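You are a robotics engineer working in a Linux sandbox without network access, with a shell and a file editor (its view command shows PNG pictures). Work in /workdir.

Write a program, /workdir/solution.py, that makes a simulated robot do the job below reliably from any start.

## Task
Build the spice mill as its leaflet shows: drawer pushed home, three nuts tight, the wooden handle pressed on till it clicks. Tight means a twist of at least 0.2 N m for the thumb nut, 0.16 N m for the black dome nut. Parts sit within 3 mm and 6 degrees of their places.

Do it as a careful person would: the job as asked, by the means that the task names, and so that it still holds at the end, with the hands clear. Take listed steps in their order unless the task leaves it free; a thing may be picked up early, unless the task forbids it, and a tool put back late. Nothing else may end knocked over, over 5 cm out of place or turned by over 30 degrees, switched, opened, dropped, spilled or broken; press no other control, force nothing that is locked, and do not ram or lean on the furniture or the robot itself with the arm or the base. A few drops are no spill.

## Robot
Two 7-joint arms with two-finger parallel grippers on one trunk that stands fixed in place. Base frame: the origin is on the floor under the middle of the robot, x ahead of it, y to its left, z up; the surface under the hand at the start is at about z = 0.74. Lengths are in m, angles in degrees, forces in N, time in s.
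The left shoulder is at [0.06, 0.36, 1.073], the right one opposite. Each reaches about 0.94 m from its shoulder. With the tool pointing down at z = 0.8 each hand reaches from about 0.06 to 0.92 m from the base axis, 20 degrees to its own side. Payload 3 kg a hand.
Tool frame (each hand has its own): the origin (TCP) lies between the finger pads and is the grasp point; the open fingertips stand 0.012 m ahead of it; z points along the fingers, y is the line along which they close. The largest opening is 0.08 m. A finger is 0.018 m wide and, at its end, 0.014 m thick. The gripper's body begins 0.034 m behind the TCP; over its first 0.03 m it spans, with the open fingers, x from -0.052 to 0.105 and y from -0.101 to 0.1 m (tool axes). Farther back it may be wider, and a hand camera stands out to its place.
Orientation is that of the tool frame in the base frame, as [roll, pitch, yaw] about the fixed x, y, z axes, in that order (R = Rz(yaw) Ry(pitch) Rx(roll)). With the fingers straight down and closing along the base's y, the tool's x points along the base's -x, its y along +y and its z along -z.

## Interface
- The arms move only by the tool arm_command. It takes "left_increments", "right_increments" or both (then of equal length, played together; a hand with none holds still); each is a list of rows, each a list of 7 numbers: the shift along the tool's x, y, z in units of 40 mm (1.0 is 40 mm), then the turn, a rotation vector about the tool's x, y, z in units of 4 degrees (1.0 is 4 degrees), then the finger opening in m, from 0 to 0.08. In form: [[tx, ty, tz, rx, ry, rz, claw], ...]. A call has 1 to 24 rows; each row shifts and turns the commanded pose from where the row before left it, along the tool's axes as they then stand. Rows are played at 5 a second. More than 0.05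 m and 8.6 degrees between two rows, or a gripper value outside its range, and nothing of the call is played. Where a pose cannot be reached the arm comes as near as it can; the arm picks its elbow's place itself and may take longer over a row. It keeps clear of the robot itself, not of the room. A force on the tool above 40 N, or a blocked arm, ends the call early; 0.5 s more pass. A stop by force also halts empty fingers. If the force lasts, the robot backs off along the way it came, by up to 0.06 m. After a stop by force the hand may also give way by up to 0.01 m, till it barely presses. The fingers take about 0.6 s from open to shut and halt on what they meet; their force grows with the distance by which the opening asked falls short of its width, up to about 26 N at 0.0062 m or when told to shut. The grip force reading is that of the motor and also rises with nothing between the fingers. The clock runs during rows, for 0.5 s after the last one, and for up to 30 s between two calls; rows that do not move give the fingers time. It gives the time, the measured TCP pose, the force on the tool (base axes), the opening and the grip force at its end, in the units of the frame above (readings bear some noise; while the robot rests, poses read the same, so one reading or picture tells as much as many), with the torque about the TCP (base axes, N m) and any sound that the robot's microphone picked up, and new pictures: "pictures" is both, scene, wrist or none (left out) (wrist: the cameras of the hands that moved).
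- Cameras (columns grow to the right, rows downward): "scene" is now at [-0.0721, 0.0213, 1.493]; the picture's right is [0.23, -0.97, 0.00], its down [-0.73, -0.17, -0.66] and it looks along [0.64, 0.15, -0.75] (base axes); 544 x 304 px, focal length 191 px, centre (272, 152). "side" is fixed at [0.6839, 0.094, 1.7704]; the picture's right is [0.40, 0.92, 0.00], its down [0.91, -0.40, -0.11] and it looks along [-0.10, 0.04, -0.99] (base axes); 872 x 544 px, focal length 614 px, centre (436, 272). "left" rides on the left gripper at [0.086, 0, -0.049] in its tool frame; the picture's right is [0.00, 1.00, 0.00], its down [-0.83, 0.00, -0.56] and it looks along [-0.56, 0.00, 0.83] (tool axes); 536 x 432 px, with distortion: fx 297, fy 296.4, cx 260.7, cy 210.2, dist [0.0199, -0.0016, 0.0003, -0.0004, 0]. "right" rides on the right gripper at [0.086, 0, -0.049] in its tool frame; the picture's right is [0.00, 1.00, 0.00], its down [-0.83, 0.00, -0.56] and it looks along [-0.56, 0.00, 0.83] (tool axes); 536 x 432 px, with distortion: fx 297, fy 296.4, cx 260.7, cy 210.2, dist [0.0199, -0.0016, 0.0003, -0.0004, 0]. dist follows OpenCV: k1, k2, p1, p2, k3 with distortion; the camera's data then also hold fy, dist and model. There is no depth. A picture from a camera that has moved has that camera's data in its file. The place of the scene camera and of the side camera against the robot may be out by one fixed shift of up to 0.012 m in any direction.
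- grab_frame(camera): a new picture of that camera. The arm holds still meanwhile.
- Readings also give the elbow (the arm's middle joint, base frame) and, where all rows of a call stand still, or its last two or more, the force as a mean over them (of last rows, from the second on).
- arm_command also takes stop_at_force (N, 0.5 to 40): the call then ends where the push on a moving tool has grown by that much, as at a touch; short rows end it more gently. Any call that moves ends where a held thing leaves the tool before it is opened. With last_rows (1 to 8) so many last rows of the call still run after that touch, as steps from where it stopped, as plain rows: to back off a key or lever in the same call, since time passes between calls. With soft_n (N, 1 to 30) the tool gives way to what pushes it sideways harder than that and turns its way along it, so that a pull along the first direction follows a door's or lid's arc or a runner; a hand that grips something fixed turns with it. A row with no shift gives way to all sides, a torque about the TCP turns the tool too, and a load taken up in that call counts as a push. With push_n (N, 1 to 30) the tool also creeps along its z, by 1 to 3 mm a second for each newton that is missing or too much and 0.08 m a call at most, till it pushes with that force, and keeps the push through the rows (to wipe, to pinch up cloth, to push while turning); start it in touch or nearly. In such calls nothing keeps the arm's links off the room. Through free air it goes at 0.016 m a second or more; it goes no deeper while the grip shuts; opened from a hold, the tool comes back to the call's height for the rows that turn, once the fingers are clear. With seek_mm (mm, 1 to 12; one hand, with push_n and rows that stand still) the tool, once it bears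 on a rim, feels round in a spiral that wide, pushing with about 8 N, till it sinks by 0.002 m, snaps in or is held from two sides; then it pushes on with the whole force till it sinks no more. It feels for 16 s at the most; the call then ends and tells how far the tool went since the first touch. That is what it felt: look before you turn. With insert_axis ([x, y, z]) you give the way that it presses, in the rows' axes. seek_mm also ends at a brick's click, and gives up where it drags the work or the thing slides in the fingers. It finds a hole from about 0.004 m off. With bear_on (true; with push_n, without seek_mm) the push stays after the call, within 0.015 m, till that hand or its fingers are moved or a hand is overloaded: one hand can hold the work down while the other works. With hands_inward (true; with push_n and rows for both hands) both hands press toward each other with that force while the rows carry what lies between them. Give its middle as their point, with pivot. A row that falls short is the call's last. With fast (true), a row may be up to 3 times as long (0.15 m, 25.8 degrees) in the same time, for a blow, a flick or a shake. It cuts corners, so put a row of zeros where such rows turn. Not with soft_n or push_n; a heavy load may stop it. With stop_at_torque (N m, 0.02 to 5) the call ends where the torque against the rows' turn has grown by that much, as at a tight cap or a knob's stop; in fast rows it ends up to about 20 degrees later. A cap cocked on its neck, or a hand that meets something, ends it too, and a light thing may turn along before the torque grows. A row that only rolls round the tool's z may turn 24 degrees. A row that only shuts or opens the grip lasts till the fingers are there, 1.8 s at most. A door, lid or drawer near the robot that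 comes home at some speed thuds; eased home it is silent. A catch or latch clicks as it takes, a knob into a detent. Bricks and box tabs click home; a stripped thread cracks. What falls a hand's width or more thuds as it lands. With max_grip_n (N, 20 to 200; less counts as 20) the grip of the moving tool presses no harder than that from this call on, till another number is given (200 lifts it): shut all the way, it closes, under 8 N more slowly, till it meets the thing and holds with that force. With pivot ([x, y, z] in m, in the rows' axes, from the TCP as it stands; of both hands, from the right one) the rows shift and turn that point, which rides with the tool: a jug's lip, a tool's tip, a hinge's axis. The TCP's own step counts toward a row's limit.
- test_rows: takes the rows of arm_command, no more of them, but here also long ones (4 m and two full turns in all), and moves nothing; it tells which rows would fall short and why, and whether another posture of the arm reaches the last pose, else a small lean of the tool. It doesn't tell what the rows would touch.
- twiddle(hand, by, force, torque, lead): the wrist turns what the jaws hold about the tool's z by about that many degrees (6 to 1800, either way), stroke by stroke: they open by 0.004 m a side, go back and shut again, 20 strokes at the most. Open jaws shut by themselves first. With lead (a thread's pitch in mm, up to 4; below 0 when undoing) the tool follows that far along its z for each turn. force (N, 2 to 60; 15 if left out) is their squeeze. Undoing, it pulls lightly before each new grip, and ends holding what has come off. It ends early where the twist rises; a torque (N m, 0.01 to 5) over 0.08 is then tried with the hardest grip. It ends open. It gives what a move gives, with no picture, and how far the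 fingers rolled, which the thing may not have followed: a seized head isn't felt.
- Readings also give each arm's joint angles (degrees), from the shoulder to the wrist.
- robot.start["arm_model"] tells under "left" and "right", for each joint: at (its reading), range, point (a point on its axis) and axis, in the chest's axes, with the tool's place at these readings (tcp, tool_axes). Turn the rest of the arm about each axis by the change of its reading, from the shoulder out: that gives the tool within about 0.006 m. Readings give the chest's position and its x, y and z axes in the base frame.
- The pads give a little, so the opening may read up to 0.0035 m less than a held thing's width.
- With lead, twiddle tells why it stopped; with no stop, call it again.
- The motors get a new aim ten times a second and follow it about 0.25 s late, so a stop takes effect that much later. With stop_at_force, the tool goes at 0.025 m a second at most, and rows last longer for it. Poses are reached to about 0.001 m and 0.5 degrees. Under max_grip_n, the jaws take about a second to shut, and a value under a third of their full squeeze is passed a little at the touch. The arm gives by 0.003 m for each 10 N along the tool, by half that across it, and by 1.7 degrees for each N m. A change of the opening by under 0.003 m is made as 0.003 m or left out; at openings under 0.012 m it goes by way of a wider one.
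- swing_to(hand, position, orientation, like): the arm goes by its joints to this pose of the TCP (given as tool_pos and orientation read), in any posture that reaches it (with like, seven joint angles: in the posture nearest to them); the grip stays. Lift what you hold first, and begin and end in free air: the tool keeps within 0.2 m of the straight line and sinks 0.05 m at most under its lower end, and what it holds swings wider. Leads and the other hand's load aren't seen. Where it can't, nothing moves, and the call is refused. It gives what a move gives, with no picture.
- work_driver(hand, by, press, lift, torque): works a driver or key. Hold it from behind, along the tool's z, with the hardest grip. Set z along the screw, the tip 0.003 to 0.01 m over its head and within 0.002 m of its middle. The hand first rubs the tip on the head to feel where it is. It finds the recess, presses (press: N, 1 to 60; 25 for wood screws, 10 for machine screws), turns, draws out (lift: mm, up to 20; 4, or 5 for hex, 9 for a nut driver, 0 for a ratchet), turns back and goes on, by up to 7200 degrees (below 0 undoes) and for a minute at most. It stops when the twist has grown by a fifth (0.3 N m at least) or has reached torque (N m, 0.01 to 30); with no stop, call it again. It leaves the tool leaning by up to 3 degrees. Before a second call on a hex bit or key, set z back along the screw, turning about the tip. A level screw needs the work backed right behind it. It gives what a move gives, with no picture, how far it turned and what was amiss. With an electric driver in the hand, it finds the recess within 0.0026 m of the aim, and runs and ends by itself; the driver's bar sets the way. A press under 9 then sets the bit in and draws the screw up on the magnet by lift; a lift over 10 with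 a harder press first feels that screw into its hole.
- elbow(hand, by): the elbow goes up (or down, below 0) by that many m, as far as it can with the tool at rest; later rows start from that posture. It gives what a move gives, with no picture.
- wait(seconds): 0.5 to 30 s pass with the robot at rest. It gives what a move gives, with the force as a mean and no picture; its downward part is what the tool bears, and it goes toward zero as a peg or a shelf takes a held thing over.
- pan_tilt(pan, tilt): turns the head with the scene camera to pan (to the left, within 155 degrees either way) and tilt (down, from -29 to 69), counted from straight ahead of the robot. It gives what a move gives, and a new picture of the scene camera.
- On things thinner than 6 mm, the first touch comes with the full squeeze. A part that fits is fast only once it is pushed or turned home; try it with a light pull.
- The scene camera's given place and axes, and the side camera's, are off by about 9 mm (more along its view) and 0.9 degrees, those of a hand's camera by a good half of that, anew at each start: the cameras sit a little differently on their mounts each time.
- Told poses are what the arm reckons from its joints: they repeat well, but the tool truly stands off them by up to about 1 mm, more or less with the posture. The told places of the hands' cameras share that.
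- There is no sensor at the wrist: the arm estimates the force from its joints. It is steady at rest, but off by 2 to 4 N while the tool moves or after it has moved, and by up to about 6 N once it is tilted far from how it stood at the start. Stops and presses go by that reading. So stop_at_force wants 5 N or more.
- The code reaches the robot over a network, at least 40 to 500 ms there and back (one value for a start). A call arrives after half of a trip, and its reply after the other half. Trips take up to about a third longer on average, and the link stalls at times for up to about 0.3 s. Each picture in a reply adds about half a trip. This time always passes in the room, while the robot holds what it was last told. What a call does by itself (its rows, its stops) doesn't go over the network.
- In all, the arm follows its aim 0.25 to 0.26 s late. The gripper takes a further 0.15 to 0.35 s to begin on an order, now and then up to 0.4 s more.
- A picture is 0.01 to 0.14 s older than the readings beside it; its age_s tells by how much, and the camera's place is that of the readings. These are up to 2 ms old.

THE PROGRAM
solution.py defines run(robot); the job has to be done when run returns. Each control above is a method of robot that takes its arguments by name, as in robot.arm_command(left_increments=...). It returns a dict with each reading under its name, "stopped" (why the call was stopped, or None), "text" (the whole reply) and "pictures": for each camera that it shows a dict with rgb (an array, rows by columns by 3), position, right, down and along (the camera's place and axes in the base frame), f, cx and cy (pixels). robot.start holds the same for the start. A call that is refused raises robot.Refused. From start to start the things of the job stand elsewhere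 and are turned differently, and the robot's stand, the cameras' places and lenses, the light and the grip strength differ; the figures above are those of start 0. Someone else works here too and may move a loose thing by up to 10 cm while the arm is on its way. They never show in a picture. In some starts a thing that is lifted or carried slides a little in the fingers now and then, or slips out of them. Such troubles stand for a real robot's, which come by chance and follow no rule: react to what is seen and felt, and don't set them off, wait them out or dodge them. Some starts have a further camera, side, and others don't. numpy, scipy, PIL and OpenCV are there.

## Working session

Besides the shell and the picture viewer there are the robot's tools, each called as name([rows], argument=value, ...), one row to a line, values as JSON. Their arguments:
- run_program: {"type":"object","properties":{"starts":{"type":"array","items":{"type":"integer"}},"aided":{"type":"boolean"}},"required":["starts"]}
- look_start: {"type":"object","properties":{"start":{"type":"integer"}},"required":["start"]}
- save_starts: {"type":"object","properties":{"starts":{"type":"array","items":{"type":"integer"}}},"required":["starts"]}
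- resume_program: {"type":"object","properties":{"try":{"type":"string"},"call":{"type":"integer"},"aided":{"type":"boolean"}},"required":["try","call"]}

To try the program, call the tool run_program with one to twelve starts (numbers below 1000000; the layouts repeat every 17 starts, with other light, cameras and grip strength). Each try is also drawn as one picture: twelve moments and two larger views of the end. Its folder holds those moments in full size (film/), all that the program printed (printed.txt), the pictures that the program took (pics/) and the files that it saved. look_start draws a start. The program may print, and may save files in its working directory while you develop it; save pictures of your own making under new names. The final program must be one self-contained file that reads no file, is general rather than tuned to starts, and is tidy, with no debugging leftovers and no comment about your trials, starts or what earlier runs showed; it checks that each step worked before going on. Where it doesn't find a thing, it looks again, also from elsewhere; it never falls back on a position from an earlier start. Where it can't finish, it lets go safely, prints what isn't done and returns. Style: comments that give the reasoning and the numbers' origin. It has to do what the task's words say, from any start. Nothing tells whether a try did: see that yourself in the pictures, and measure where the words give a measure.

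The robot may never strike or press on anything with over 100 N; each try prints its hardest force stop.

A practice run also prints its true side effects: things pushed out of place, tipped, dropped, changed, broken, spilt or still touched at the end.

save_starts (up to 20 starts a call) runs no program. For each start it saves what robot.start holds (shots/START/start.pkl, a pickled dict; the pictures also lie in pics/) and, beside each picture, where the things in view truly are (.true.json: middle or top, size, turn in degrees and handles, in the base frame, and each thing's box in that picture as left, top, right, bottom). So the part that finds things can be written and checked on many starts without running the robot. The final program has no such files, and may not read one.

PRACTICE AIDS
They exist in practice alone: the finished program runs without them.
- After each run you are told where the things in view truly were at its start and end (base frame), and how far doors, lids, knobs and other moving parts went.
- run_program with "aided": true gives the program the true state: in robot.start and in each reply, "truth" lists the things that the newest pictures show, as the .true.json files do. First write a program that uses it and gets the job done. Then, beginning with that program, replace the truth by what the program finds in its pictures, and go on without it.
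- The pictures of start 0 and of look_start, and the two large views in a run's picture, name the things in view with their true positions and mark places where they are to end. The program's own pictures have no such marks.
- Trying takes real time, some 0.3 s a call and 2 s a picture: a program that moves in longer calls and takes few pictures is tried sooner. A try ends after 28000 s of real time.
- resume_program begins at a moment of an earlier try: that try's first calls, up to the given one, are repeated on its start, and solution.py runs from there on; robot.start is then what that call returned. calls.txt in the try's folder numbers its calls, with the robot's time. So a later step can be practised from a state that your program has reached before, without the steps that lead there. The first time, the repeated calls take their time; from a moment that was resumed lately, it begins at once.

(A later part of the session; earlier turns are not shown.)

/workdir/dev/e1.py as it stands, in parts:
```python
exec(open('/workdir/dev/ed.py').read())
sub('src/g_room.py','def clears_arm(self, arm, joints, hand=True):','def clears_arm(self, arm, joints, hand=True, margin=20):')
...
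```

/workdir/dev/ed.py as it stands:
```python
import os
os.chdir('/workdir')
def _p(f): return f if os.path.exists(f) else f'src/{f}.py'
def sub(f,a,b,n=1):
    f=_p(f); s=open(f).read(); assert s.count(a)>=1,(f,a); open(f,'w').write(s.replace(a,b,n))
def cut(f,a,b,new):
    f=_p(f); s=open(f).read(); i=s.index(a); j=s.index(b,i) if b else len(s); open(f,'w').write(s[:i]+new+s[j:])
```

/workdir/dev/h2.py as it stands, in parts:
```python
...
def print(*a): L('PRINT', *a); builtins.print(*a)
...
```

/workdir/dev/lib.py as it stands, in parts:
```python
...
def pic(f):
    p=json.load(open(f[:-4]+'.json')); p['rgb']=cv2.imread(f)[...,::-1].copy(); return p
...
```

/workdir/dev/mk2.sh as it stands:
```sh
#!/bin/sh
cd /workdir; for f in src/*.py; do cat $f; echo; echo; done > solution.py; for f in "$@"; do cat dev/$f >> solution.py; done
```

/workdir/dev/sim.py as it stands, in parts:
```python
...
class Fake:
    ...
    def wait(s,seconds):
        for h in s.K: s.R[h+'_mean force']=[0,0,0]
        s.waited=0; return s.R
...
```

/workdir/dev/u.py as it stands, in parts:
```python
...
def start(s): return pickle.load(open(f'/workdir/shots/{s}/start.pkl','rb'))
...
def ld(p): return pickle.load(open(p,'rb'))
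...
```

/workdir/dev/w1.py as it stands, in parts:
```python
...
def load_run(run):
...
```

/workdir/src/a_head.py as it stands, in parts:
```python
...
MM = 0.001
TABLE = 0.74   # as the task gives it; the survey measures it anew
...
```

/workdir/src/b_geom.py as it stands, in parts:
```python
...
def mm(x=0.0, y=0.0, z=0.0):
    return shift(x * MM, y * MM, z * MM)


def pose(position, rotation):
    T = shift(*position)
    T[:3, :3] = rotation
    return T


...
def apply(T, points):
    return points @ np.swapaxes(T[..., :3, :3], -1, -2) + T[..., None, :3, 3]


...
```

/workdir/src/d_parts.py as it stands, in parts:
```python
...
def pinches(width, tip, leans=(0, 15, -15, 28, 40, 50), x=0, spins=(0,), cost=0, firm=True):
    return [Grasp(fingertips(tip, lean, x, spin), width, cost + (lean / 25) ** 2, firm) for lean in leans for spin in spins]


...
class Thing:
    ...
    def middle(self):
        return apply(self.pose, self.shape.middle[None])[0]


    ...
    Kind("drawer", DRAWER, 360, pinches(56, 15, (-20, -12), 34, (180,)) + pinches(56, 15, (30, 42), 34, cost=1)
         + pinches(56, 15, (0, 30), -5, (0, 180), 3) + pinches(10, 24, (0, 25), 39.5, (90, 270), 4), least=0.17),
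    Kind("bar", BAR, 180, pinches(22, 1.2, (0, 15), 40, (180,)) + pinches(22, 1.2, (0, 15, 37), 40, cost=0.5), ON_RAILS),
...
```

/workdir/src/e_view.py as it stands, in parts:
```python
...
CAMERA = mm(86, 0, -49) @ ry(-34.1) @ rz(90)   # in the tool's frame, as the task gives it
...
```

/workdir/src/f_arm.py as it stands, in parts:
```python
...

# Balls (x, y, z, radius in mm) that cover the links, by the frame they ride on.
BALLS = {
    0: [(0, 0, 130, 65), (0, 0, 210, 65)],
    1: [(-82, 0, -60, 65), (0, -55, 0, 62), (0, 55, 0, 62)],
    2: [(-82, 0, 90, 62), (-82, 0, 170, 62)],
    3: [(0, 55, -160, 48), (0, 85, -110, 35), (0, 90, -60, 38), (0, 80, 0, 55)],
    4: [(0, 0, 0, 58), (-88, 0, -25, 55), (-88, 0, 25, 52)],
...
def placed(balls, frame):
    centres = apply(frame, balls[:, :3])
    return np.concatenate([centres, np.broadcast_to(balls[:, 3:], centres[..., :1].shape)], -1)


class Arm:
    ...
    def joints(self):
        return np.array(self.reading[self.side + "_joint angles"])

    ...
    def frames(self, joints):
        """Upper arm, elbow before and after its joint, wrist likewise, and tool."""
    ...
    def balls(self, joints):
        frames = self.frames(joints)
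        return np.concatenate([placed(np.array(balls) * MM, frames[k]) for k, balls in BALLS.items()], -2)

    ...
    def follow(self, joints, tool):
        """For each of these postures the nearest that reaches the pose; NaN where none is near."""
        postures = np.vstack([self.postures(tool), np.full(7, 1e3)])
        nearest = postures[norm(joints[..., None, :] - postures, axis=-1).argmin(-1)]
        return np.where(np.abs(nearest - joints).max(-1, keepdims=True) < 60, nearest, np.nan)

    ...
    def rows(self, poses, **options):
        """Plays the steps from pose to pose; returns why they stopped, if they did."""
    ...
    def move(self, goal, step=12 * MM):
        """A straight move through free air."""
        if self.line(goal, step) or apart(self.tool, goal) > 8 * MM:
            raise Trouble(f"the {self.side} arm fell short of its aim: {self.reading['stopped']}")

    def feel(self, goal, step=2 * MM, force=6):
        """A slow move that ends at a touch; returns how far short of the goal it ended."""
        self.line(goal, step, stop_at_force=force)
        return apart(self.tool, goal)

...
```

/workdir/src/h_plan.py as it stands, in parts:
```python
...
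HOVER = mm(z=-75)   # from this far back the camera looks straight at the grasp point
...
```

View /workdir/pics/w1.png

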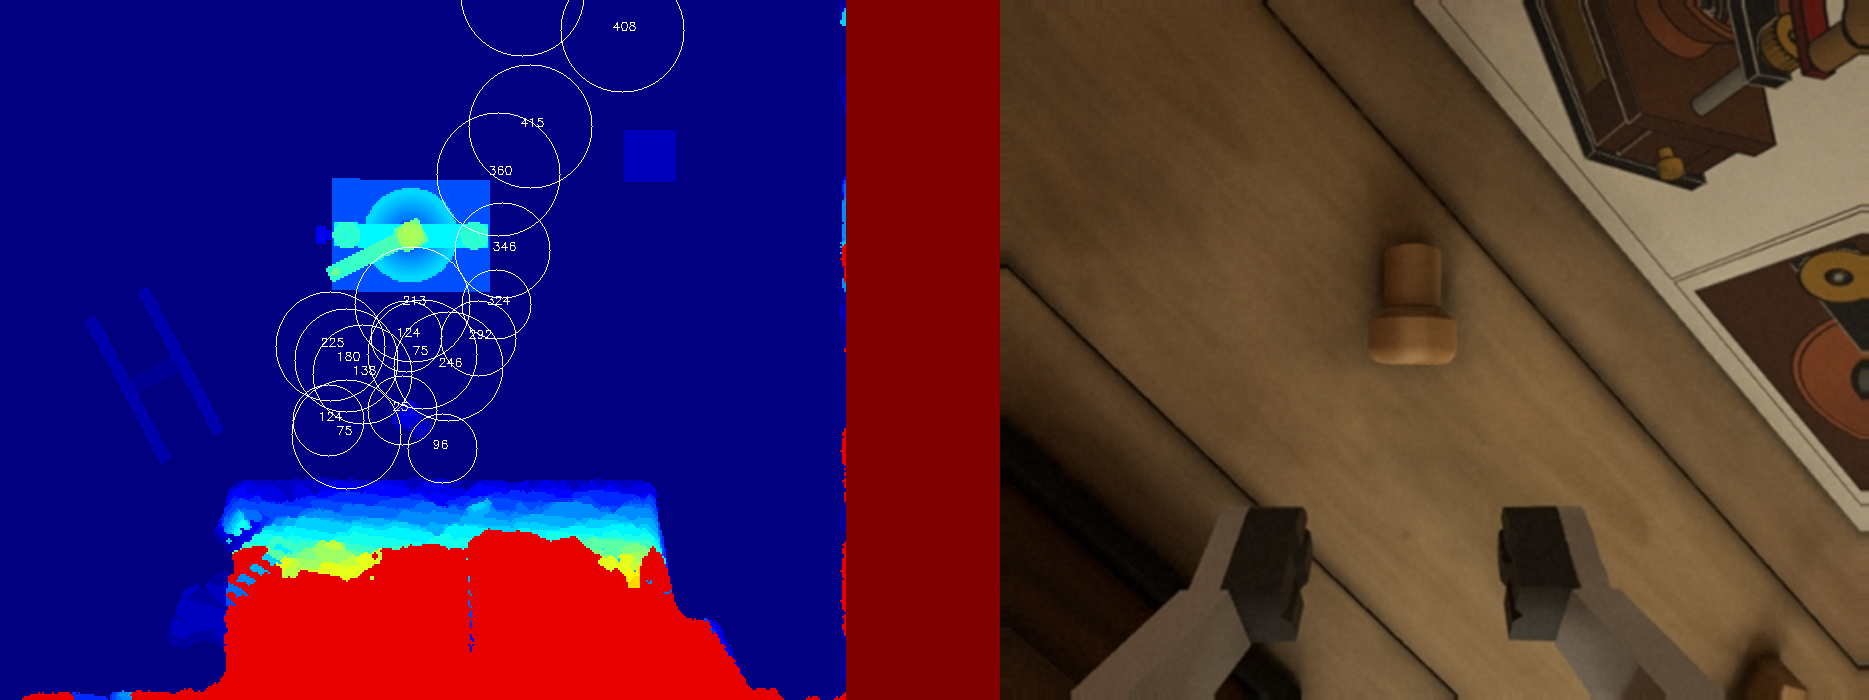

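View /workdir/runs/035_start9/film/10_1635s.png

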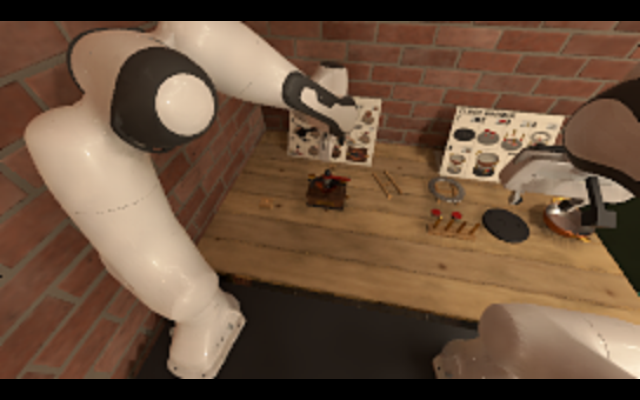

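```bash
cd /workdir/dev && cat > t40.py <<'E'

def run(robot):
    class R: pass
    st=robot.start
    r=robot.wait(seconds=.5)
    robot.start.update(r) if isinstance(robot.start,dict) else 0
    a=Arm(robot,'left'); a.claw=.038; T0=a.tool; q0=a.joints
    print('start',a.joints.round(),a.tool[:3,3].round(3),a.shoulder.round(3))
    def show(tag):
        f=a.frames(a.joints); print(tag,a.joints.round(),'plan',a.follow(q0,a.tool).round(),'wrist',f[3][:3,3].round(3),a.reading['left_elbow'],a.reading['stopped'])
    a.move(T0@mm(z=35)); show('35')
    for z in (41,47,53,59,65):
        a.feel(T0@mm(z=z),3*MM,8); show(z)
    robot.grab_frame(camera='scene'); robot.pan_tilt(pan=12,tilt=48)
    try: robot.grab_frame(camera='side')
    except Exception as e: print(e)
    import pickle; pickle.dump(dict(q=a.joints,sh=a.shoulder),open('q.pkl','wb'))
    a.move(T0); show('back')
    for k in range(3): a.rows([T0]*12); show('still')
E
./mk2.sh t40.py
```

```text
(no output)
```

resume_program(try="035_start9", call=505)

```text
start 9: the program ran to its end; ended at 1524 s after 14 calls; force stops 0; side effects: none; picture: runs/036_start9/film.png
truly, at the start (base frame, m): mill case middle [0.617, 0.096, 0.802], turned -115.0 degrees; mill drawer middle [0.493, -0.158, 0.758], turned 73.0 degrees; grinding ring middle [0.398, -0.029, 0.751], turned 75.0 degrees; mill spindle middle [0.785, 0.284, 0.792], turned 130.0 degrees; copper hopper middle [0.618, 0.27, 0.76], turned 79.0 degrees; bridge bar middle [0.676, -0.172, 0.758], turned -62.0 degrees; nylon washer middle [0.763, -0.091, 0.756], turned -62.0 degrees; steel collar middle [0.569, 0.432, 0.748], turned 72.0 degrees; red crank middle [0.769, -0.177, 0.755], turned -153.0 degrees; thumb nut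 middle [0.72, 0.371, 0.747], turned -34.0 degrees; thumb nut middle [0.802, 0.376, 0.747], turned -161.0 degrees; black dome nut middle [0.439, 0.192, 0.751], turned 148.0 degrees; wooden crank handle middle [0.772, 0.112, 0.753], turned 47.0 degrees; spindle holder middle [0.505, 0.35, 0.749], turned -90.0 degrees; mill parts rest middle [0.724, -0.146, 0.747], turned -62.0 degrees; brass post middle [0.5, -0.319, 0.787], turned -90.0 degrees
truly, at the end (base frame, m): mill case middle [0.585, 0.109, 0.802], turned -90.0 degrees; mill drawer middle [0.584, 0.079, 0.77], turned -90.0 degrees; grinding ring middle [0.585, 0.11, 0.807], turned 60.0 degrees; mill spindle middle [0.585, 0.109, 0.843], turned 84.0 degrees; copper hopper middle [0.585, 0.11, 0.824], turned 17.0 degrees; bridge bar middle [0.585, 0.11, 0.849], turned 90.0 degrees; red crank middle [0.584, 0.071, 0.883], turned -91.0 degrees; thumb nut middle [0.585, 0.046, 0.86], turned -100.0 degrees; black dome nut middle [0.585, 0.109, 0.894], turned 143.0 degrees; wooden crank handle middle [0.772, 0.112, 0.753], turned 47.0 degrees; spice mill leaflet middle [0.931, 0.142, 0.873], turned -90.0 degrees; mill parts rest middle [0.724, -0.145, 0.747], turned -61.0 degrees; spindle holder middle [0.505, 0.35, 0.749], turned -90.0 degrees; brass post middle [0.5, -0.363, 0.787], turned -90.0 degrees; brass post middle [0.5, -0.319, 0.787], turned -90.0 degrees; brass post middle [0.5, -0.407, 0.787], turned -90.0 degrees
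start [ 14.  50.  16.  83. -50.  51. -75.] [0.741 0.081 0.825] [0.06  0.36  1.073]
35 [ 14.  54.  15.  80. -51.  49. -75.] plan [ 13.  55.  15.  80. -52.  49. -75.] wrist [0.642 0.1   0.989] [0.35, 0.267, 1.191] None
41 [ 14.  55.  15.  80. -52.  48. -75.] plan [ 13.  55.  15.  80. -52.  49. -75.] wrist [0.644 0.102 0.984] [0.352, 0.2671, 1.1869] None
47 [ 14.  56.  14.  79. -52.  48. -75.] plan [ 13.  56.  15.  79. -52.  49. -75.] wrist [0.646 0.103 0.977] [0.3531, 0.267, 1.1831] None
53 [ 14.  57.  14.  78. -52.  48. -75.] plan [ 13.  57.  15.  78. -53.  48. -75.] wrist [0.647 0.105 0.973] [0.355, 0.2669, 1.178] None
59 [ 14.  58.  14.  78. -52.  48. -75.] plan [ 13.  58.  15.  78. -53.  48. -75.] wrist [0.649 0.106 0.969] [0.3559, 0.267, 1.175] None
65 [ 14.  58.  14.  77. -52.  47. -76.] plan [ 13.  58.  16.  77. -53.  48. -75.] wrist [0.65  0.104 0.969] [0.356, 0.2663, 1.1729] stopped in row 5 (left hand): the arm was blocked (forearm on something outside); the commanded pose is now the measured one
back [ 14.  50.  16.  83. -50.  51. -76.] plan [ 13.  51.  17.  83. -51.  51. -75.] wrist [0.632 0.089 1.02 ] [0.3399, 0.2659, 1.2128] None
still [ 14.  50.  16.  83. -50.  51. -76.] plan [ 13.  51.  17.  83. -51.  51. -75.] wrist [0.632 0.089 1.021] [0.3399, 0.2659, 1.2128] None
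still [ 14.  50.  16.  83. -50.  51. -76.] plan [ 13.  51.  17.  83. -51.  51. -75.] wrist [0.632 0.089 1.021] [0.3399, 0.2659, 1.2128] None
still [ 14.  50.  16.  83. -50.  51. -76.] plan [ 13.  51.  17.  83. -51.  51. -75.] wrist [0.632 0.089 1.021] [0.3399, 0.2659, 1.2128] None
```

```bash
cd /workdir/dev; ls ../runs/036_start9/pics ../runs/036_start9 | tail -22; cat > g2.py <<'E'
ONLY='abcdefghij'
exec(open('/workdir/dev/lib.py').read())
class R0: start=start(9); Refused=KeyError
a=Arm(R0,'left'); q=ld('/workdir/runs/036_start9/q.pkl')['q']; ims=[]
fs=sorted(glob.glob('/workdir/runs/036_start9/pics/*_scene.png'))[-1:]+sorted(glob.glob('/workdir/runs/036_start9/pics/*_side.png'))[-1:]
for f in fs:
    p=pic(f); T=pose(p['position'],np.c_[p['right'],p['down'],p['along']]); B=a.balls(q); c=apply(inv(T),B[:,:3])
    w=apply(inv(T),a.frames(q)[3][:3,3][None])[0]; w=w[:2]/w[2]*p['f']+[p['cx'],p['cy']]; S=800/(p['f']*.7/norm(T[:3,3]-a.frames(q)[3][:3,3]))
    M=np.array([[S,0,400-S*w[0]],[0,S,400-S*w[1]]]); im=cv2.warpAffine(p['rgb'],M,(800,800),flags=cv2.INTER_CUBIC)
    for k,(b,x) in enumerate(zip(B,c)):
        u=M@np.r_[x[:2]/x[2]*p['f']+[p['cx'],p['cy']],1]; cv2.circle(im,(int(u[0]),int(u[1])),int(S*p['f']*b[3]/x[2]),(0,255,255) if 7<=k<=10 else (0,255,0),1)
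    ims.append(im)
cv2.imwrite('/workdir/pics/w1.png',np.hstack(ims)[...,::-1])
E
python g2.py
```

```text
../runs/036_start9:
calls.txt
film
film.png
pics
printed.txt
q.pkl
solution.py

../runs/036_start9/pics:
560_left.json
560_left.png
568_scene.json
568_scene.png
569_scene.json
569_scene.png
570_side.json
570_side.png
```

View /workdir/pics/w1.png

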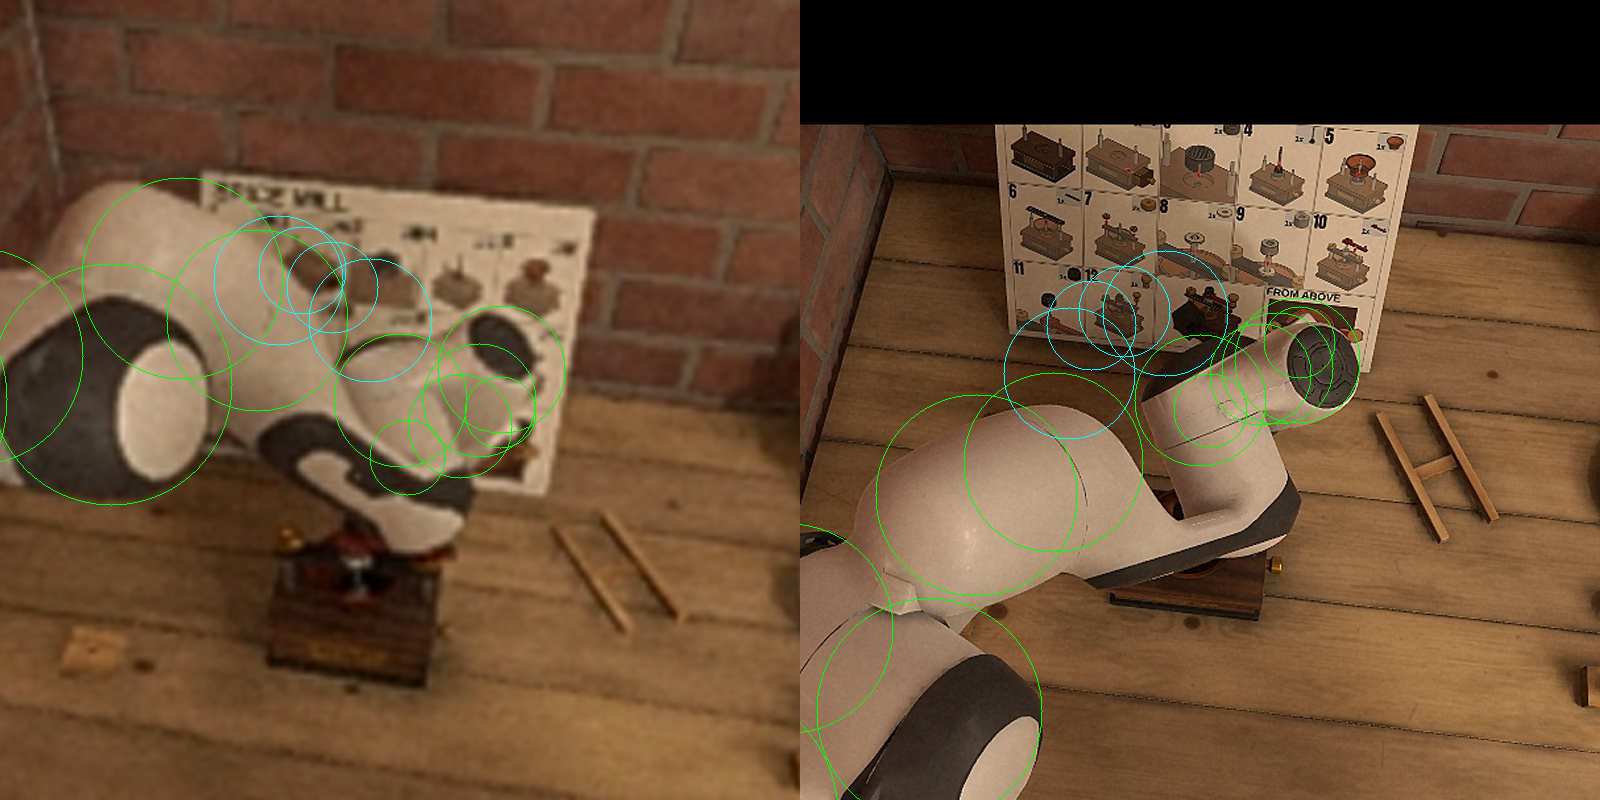

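```bash
cd /workdir/dev && cat > g3.py <<'E'
ONLY='abcdefghij'
exec(open('/workdir/dev/lib.py').read())
BALLS[3]=[(x,-y,z,r) for x,y,z,r in BALLS[3]]
ims=[]
for s in range(17):
    st=start(s)
    if 'side' not in st['pictures']: continue
    class R0: start=st; Refused=KeyError
    p=st['pictures']['side']; T=pose(p['position'],np.c_[p['right'],p['down'],p['along']]); im=np.ascontiguousarray(p['rgb'])
    for h in('left','right'):
        a=Arm(R0,h); B=a.balls(a.joints); c=apply(inv(T),B[:,:3])
        for k,(b,x) in enumerate(zip(B,c)):
            u=x[:2]/x[2]*p['f']+[p['cx'],p['cy']]; cv2.circle(im,(int(u[0]),int(u[1])),int(p['f']*b[3]/x[2]),(0,255,255) if 7<=k<=10 else (0,255,0) if h=='left' else (255,255,0),1)
    ims.append(cv2.resize(im,(872,544)))
cv2.imwrite('/workdir/pics/w1.png',np.vstack([np.hstack(ims[:2]),np.hstack(ims[2:4])])[...,::-1])
E
python g3.py
```

```text
(no output)
```

View /workdir/pics/w1.png

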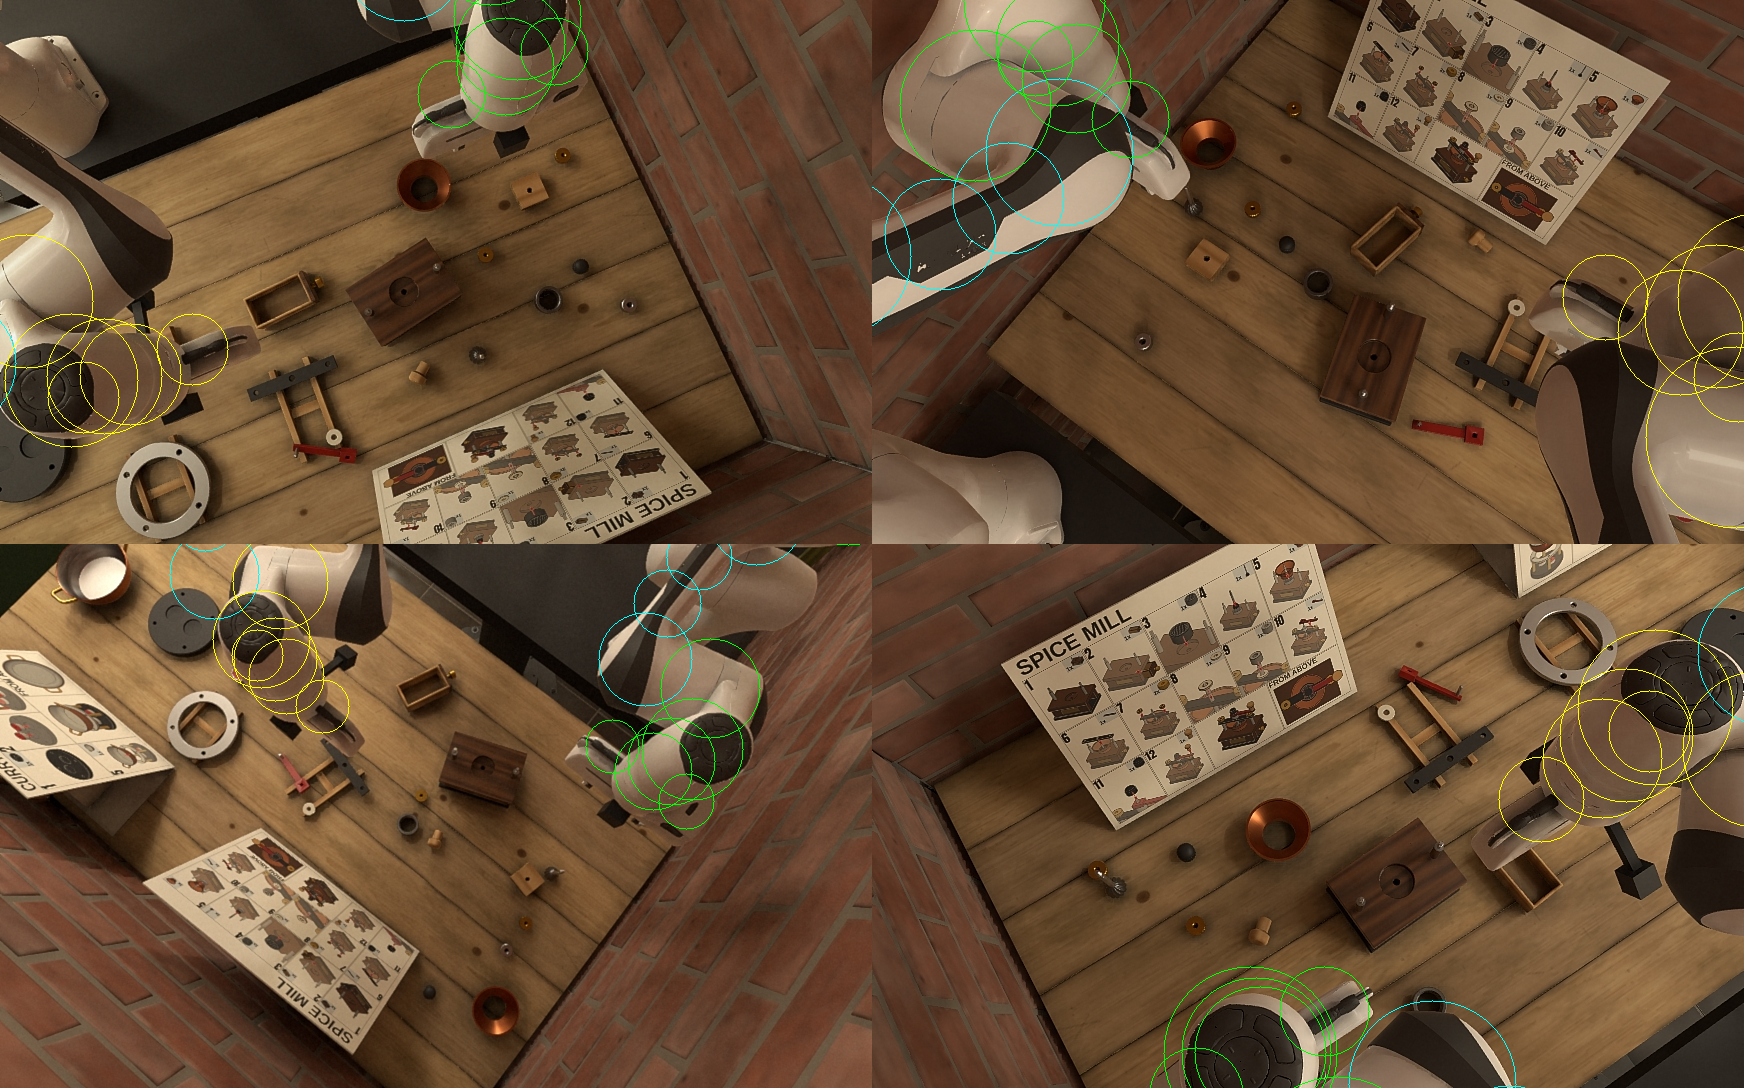

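```bash
cd /workdir/dev && python - <<'E'
exec(open('/workdir/dev/ed.py').read())
sub('f_arm','''placed(np.array(balls) * MM, frames[k]) for k''','''placed(np.array(balls) * MM * [1, -self.outward, 1, 1], frames[k])
                               for k''')
sub('f_arm',"that cover the links, by the frame they ride on.","that cover the right arm's links, by the frame they ride on.  The left arm is its mirror image.")
sub('d_parts','pinches(10, 24, (0, 25), 39.5, (90, 270), 4)','pinches(10, 27.5, (0, 25), 39.5, (90, 270), 4, False)')
E
python w1.py 035_start10 386 442 497 505 529 >/dev/null; python - <<'E'
exec(open('/workdir/dev/w1.py').read().split("if __name__")[0])
for run,ns in (('035_start10',(386,442,497)),('035_start0',range(296,312)),('035_start9',(394,))):
  for n,v,things,others,T0 in load_run(run):
    if n in ns and things[0].name=='crank':
        G=inv(things[0].pose)@v.told@inv(CAMERA)@inv(HOVER); print(run,n,(G[:3,3]*1e3).round(1),G[:3,2].round(2),G[:3,1].round(2),'crank',things[0].pose[:3,2].round(2),((things[0].middle[2]-TABLE)*1e3).round(1))
E
sed -n '/== .* crank/,/== .* dome/p' ../runs/035_start0/log.txt | cut -c1-130
```

```text
035_start10 386 [83.7 -6.  20.3] [-0.01  0.6  -0.8 ] [ 1.   -0.   -0.02] crank [ 0.57 -0.17  0.8 ] 21.0
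035_start10 442 [ 82.5 -12.9  18.6] [ 0.02  0.52 -0.86] [ 0.99 -0.11 -0.04] crank [0.31 0.16 0.94] 20.5
035_start10 497 [-1.2 -3.3 17.5] [-0.28  0.08 -0.96] [ 0.04 -0.99 -0.09] crank [-0.04 -0.08  1.  ] 13.8
035_start0 305 [83.4 -8.5 19.7] [-0.01  0.63 -0.78] [ 1.   -0.01 -0.01] crank [ 0.54 -0.19  0.82] 21.2
035_start9 394 [-0.2  0.3 19.1] [ 0.02  0.37 -0.93] [-1.    0.02 -0.01] crank [ 0.27 -0.61  0.74] 14.5
== #301 t=879 crank
   #305 measure crankx1 1v edge 0.76 col 0.84 ok err [-2.0, 1.4, -0.8] yaw 0.8 tilt 35/37
  #309 took crank right lean 9 width 5.3 cost 0.6
    #313 feel short 8.5
   #316 measure crankx1 1v edge 0.84 col 0.89 ok err [-0.8, 1.1, 0.0] yaw -0.1 tilt 0/0
  #316 set down
   #319 measure crankx1 1v edge 0.78 col 0.85 ok err [-1.0, 1.1, 0.0] yaw -0.3 tilt 0/0
  #323 took crank right lean 0 width 23.7 cost 0.4
   #327 measure casex10 1v edge 0.57 col 0.59 ok err [-0.7, 2.1, -0.9] yaw 0.4 tilt 0/0
   #327 in hand [-0.3, 0.3, -0.6] [-0.2, -0.3, -0.2] ev 0.57 err [-1.3, 1.1, -0.5] yaw 0.5 tilt 0/0
    #329 feel short 10.0
    #332 feel short 9.9
    #335 feel short 9.9
    #338 feel short 10.3
    #341 feel short 9.5
    #344 feel short 2.1
   #348 measure casex11 1v edge 0.62 col 0.63 ok err [-1.2, 2.2, -2.0] yaw 0.0 tilt 0/0
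   #348 measure crankx1 1v edge 0.81 col 0.87 ok err [-0.7, 0.8, -0.6] yaw -0.4 tilt 1/1
   inspect crank [-0.0, 0.2, -0.1]
   #349 measure casex11 1v edge 0.62 col 0.63 ok err [-1.2, 1.9, -1.4] yaw 0.2 tilt 0/0
   #349 measure crankx1 1v edge 0.79 col 0.86 ok err [-0.7, 0.7, 0.1] yaw -0.4 tilt 1/1
   crank 59.4 d-s -137 s-c -8 c-m 60
== #349 t=1009 dome
```

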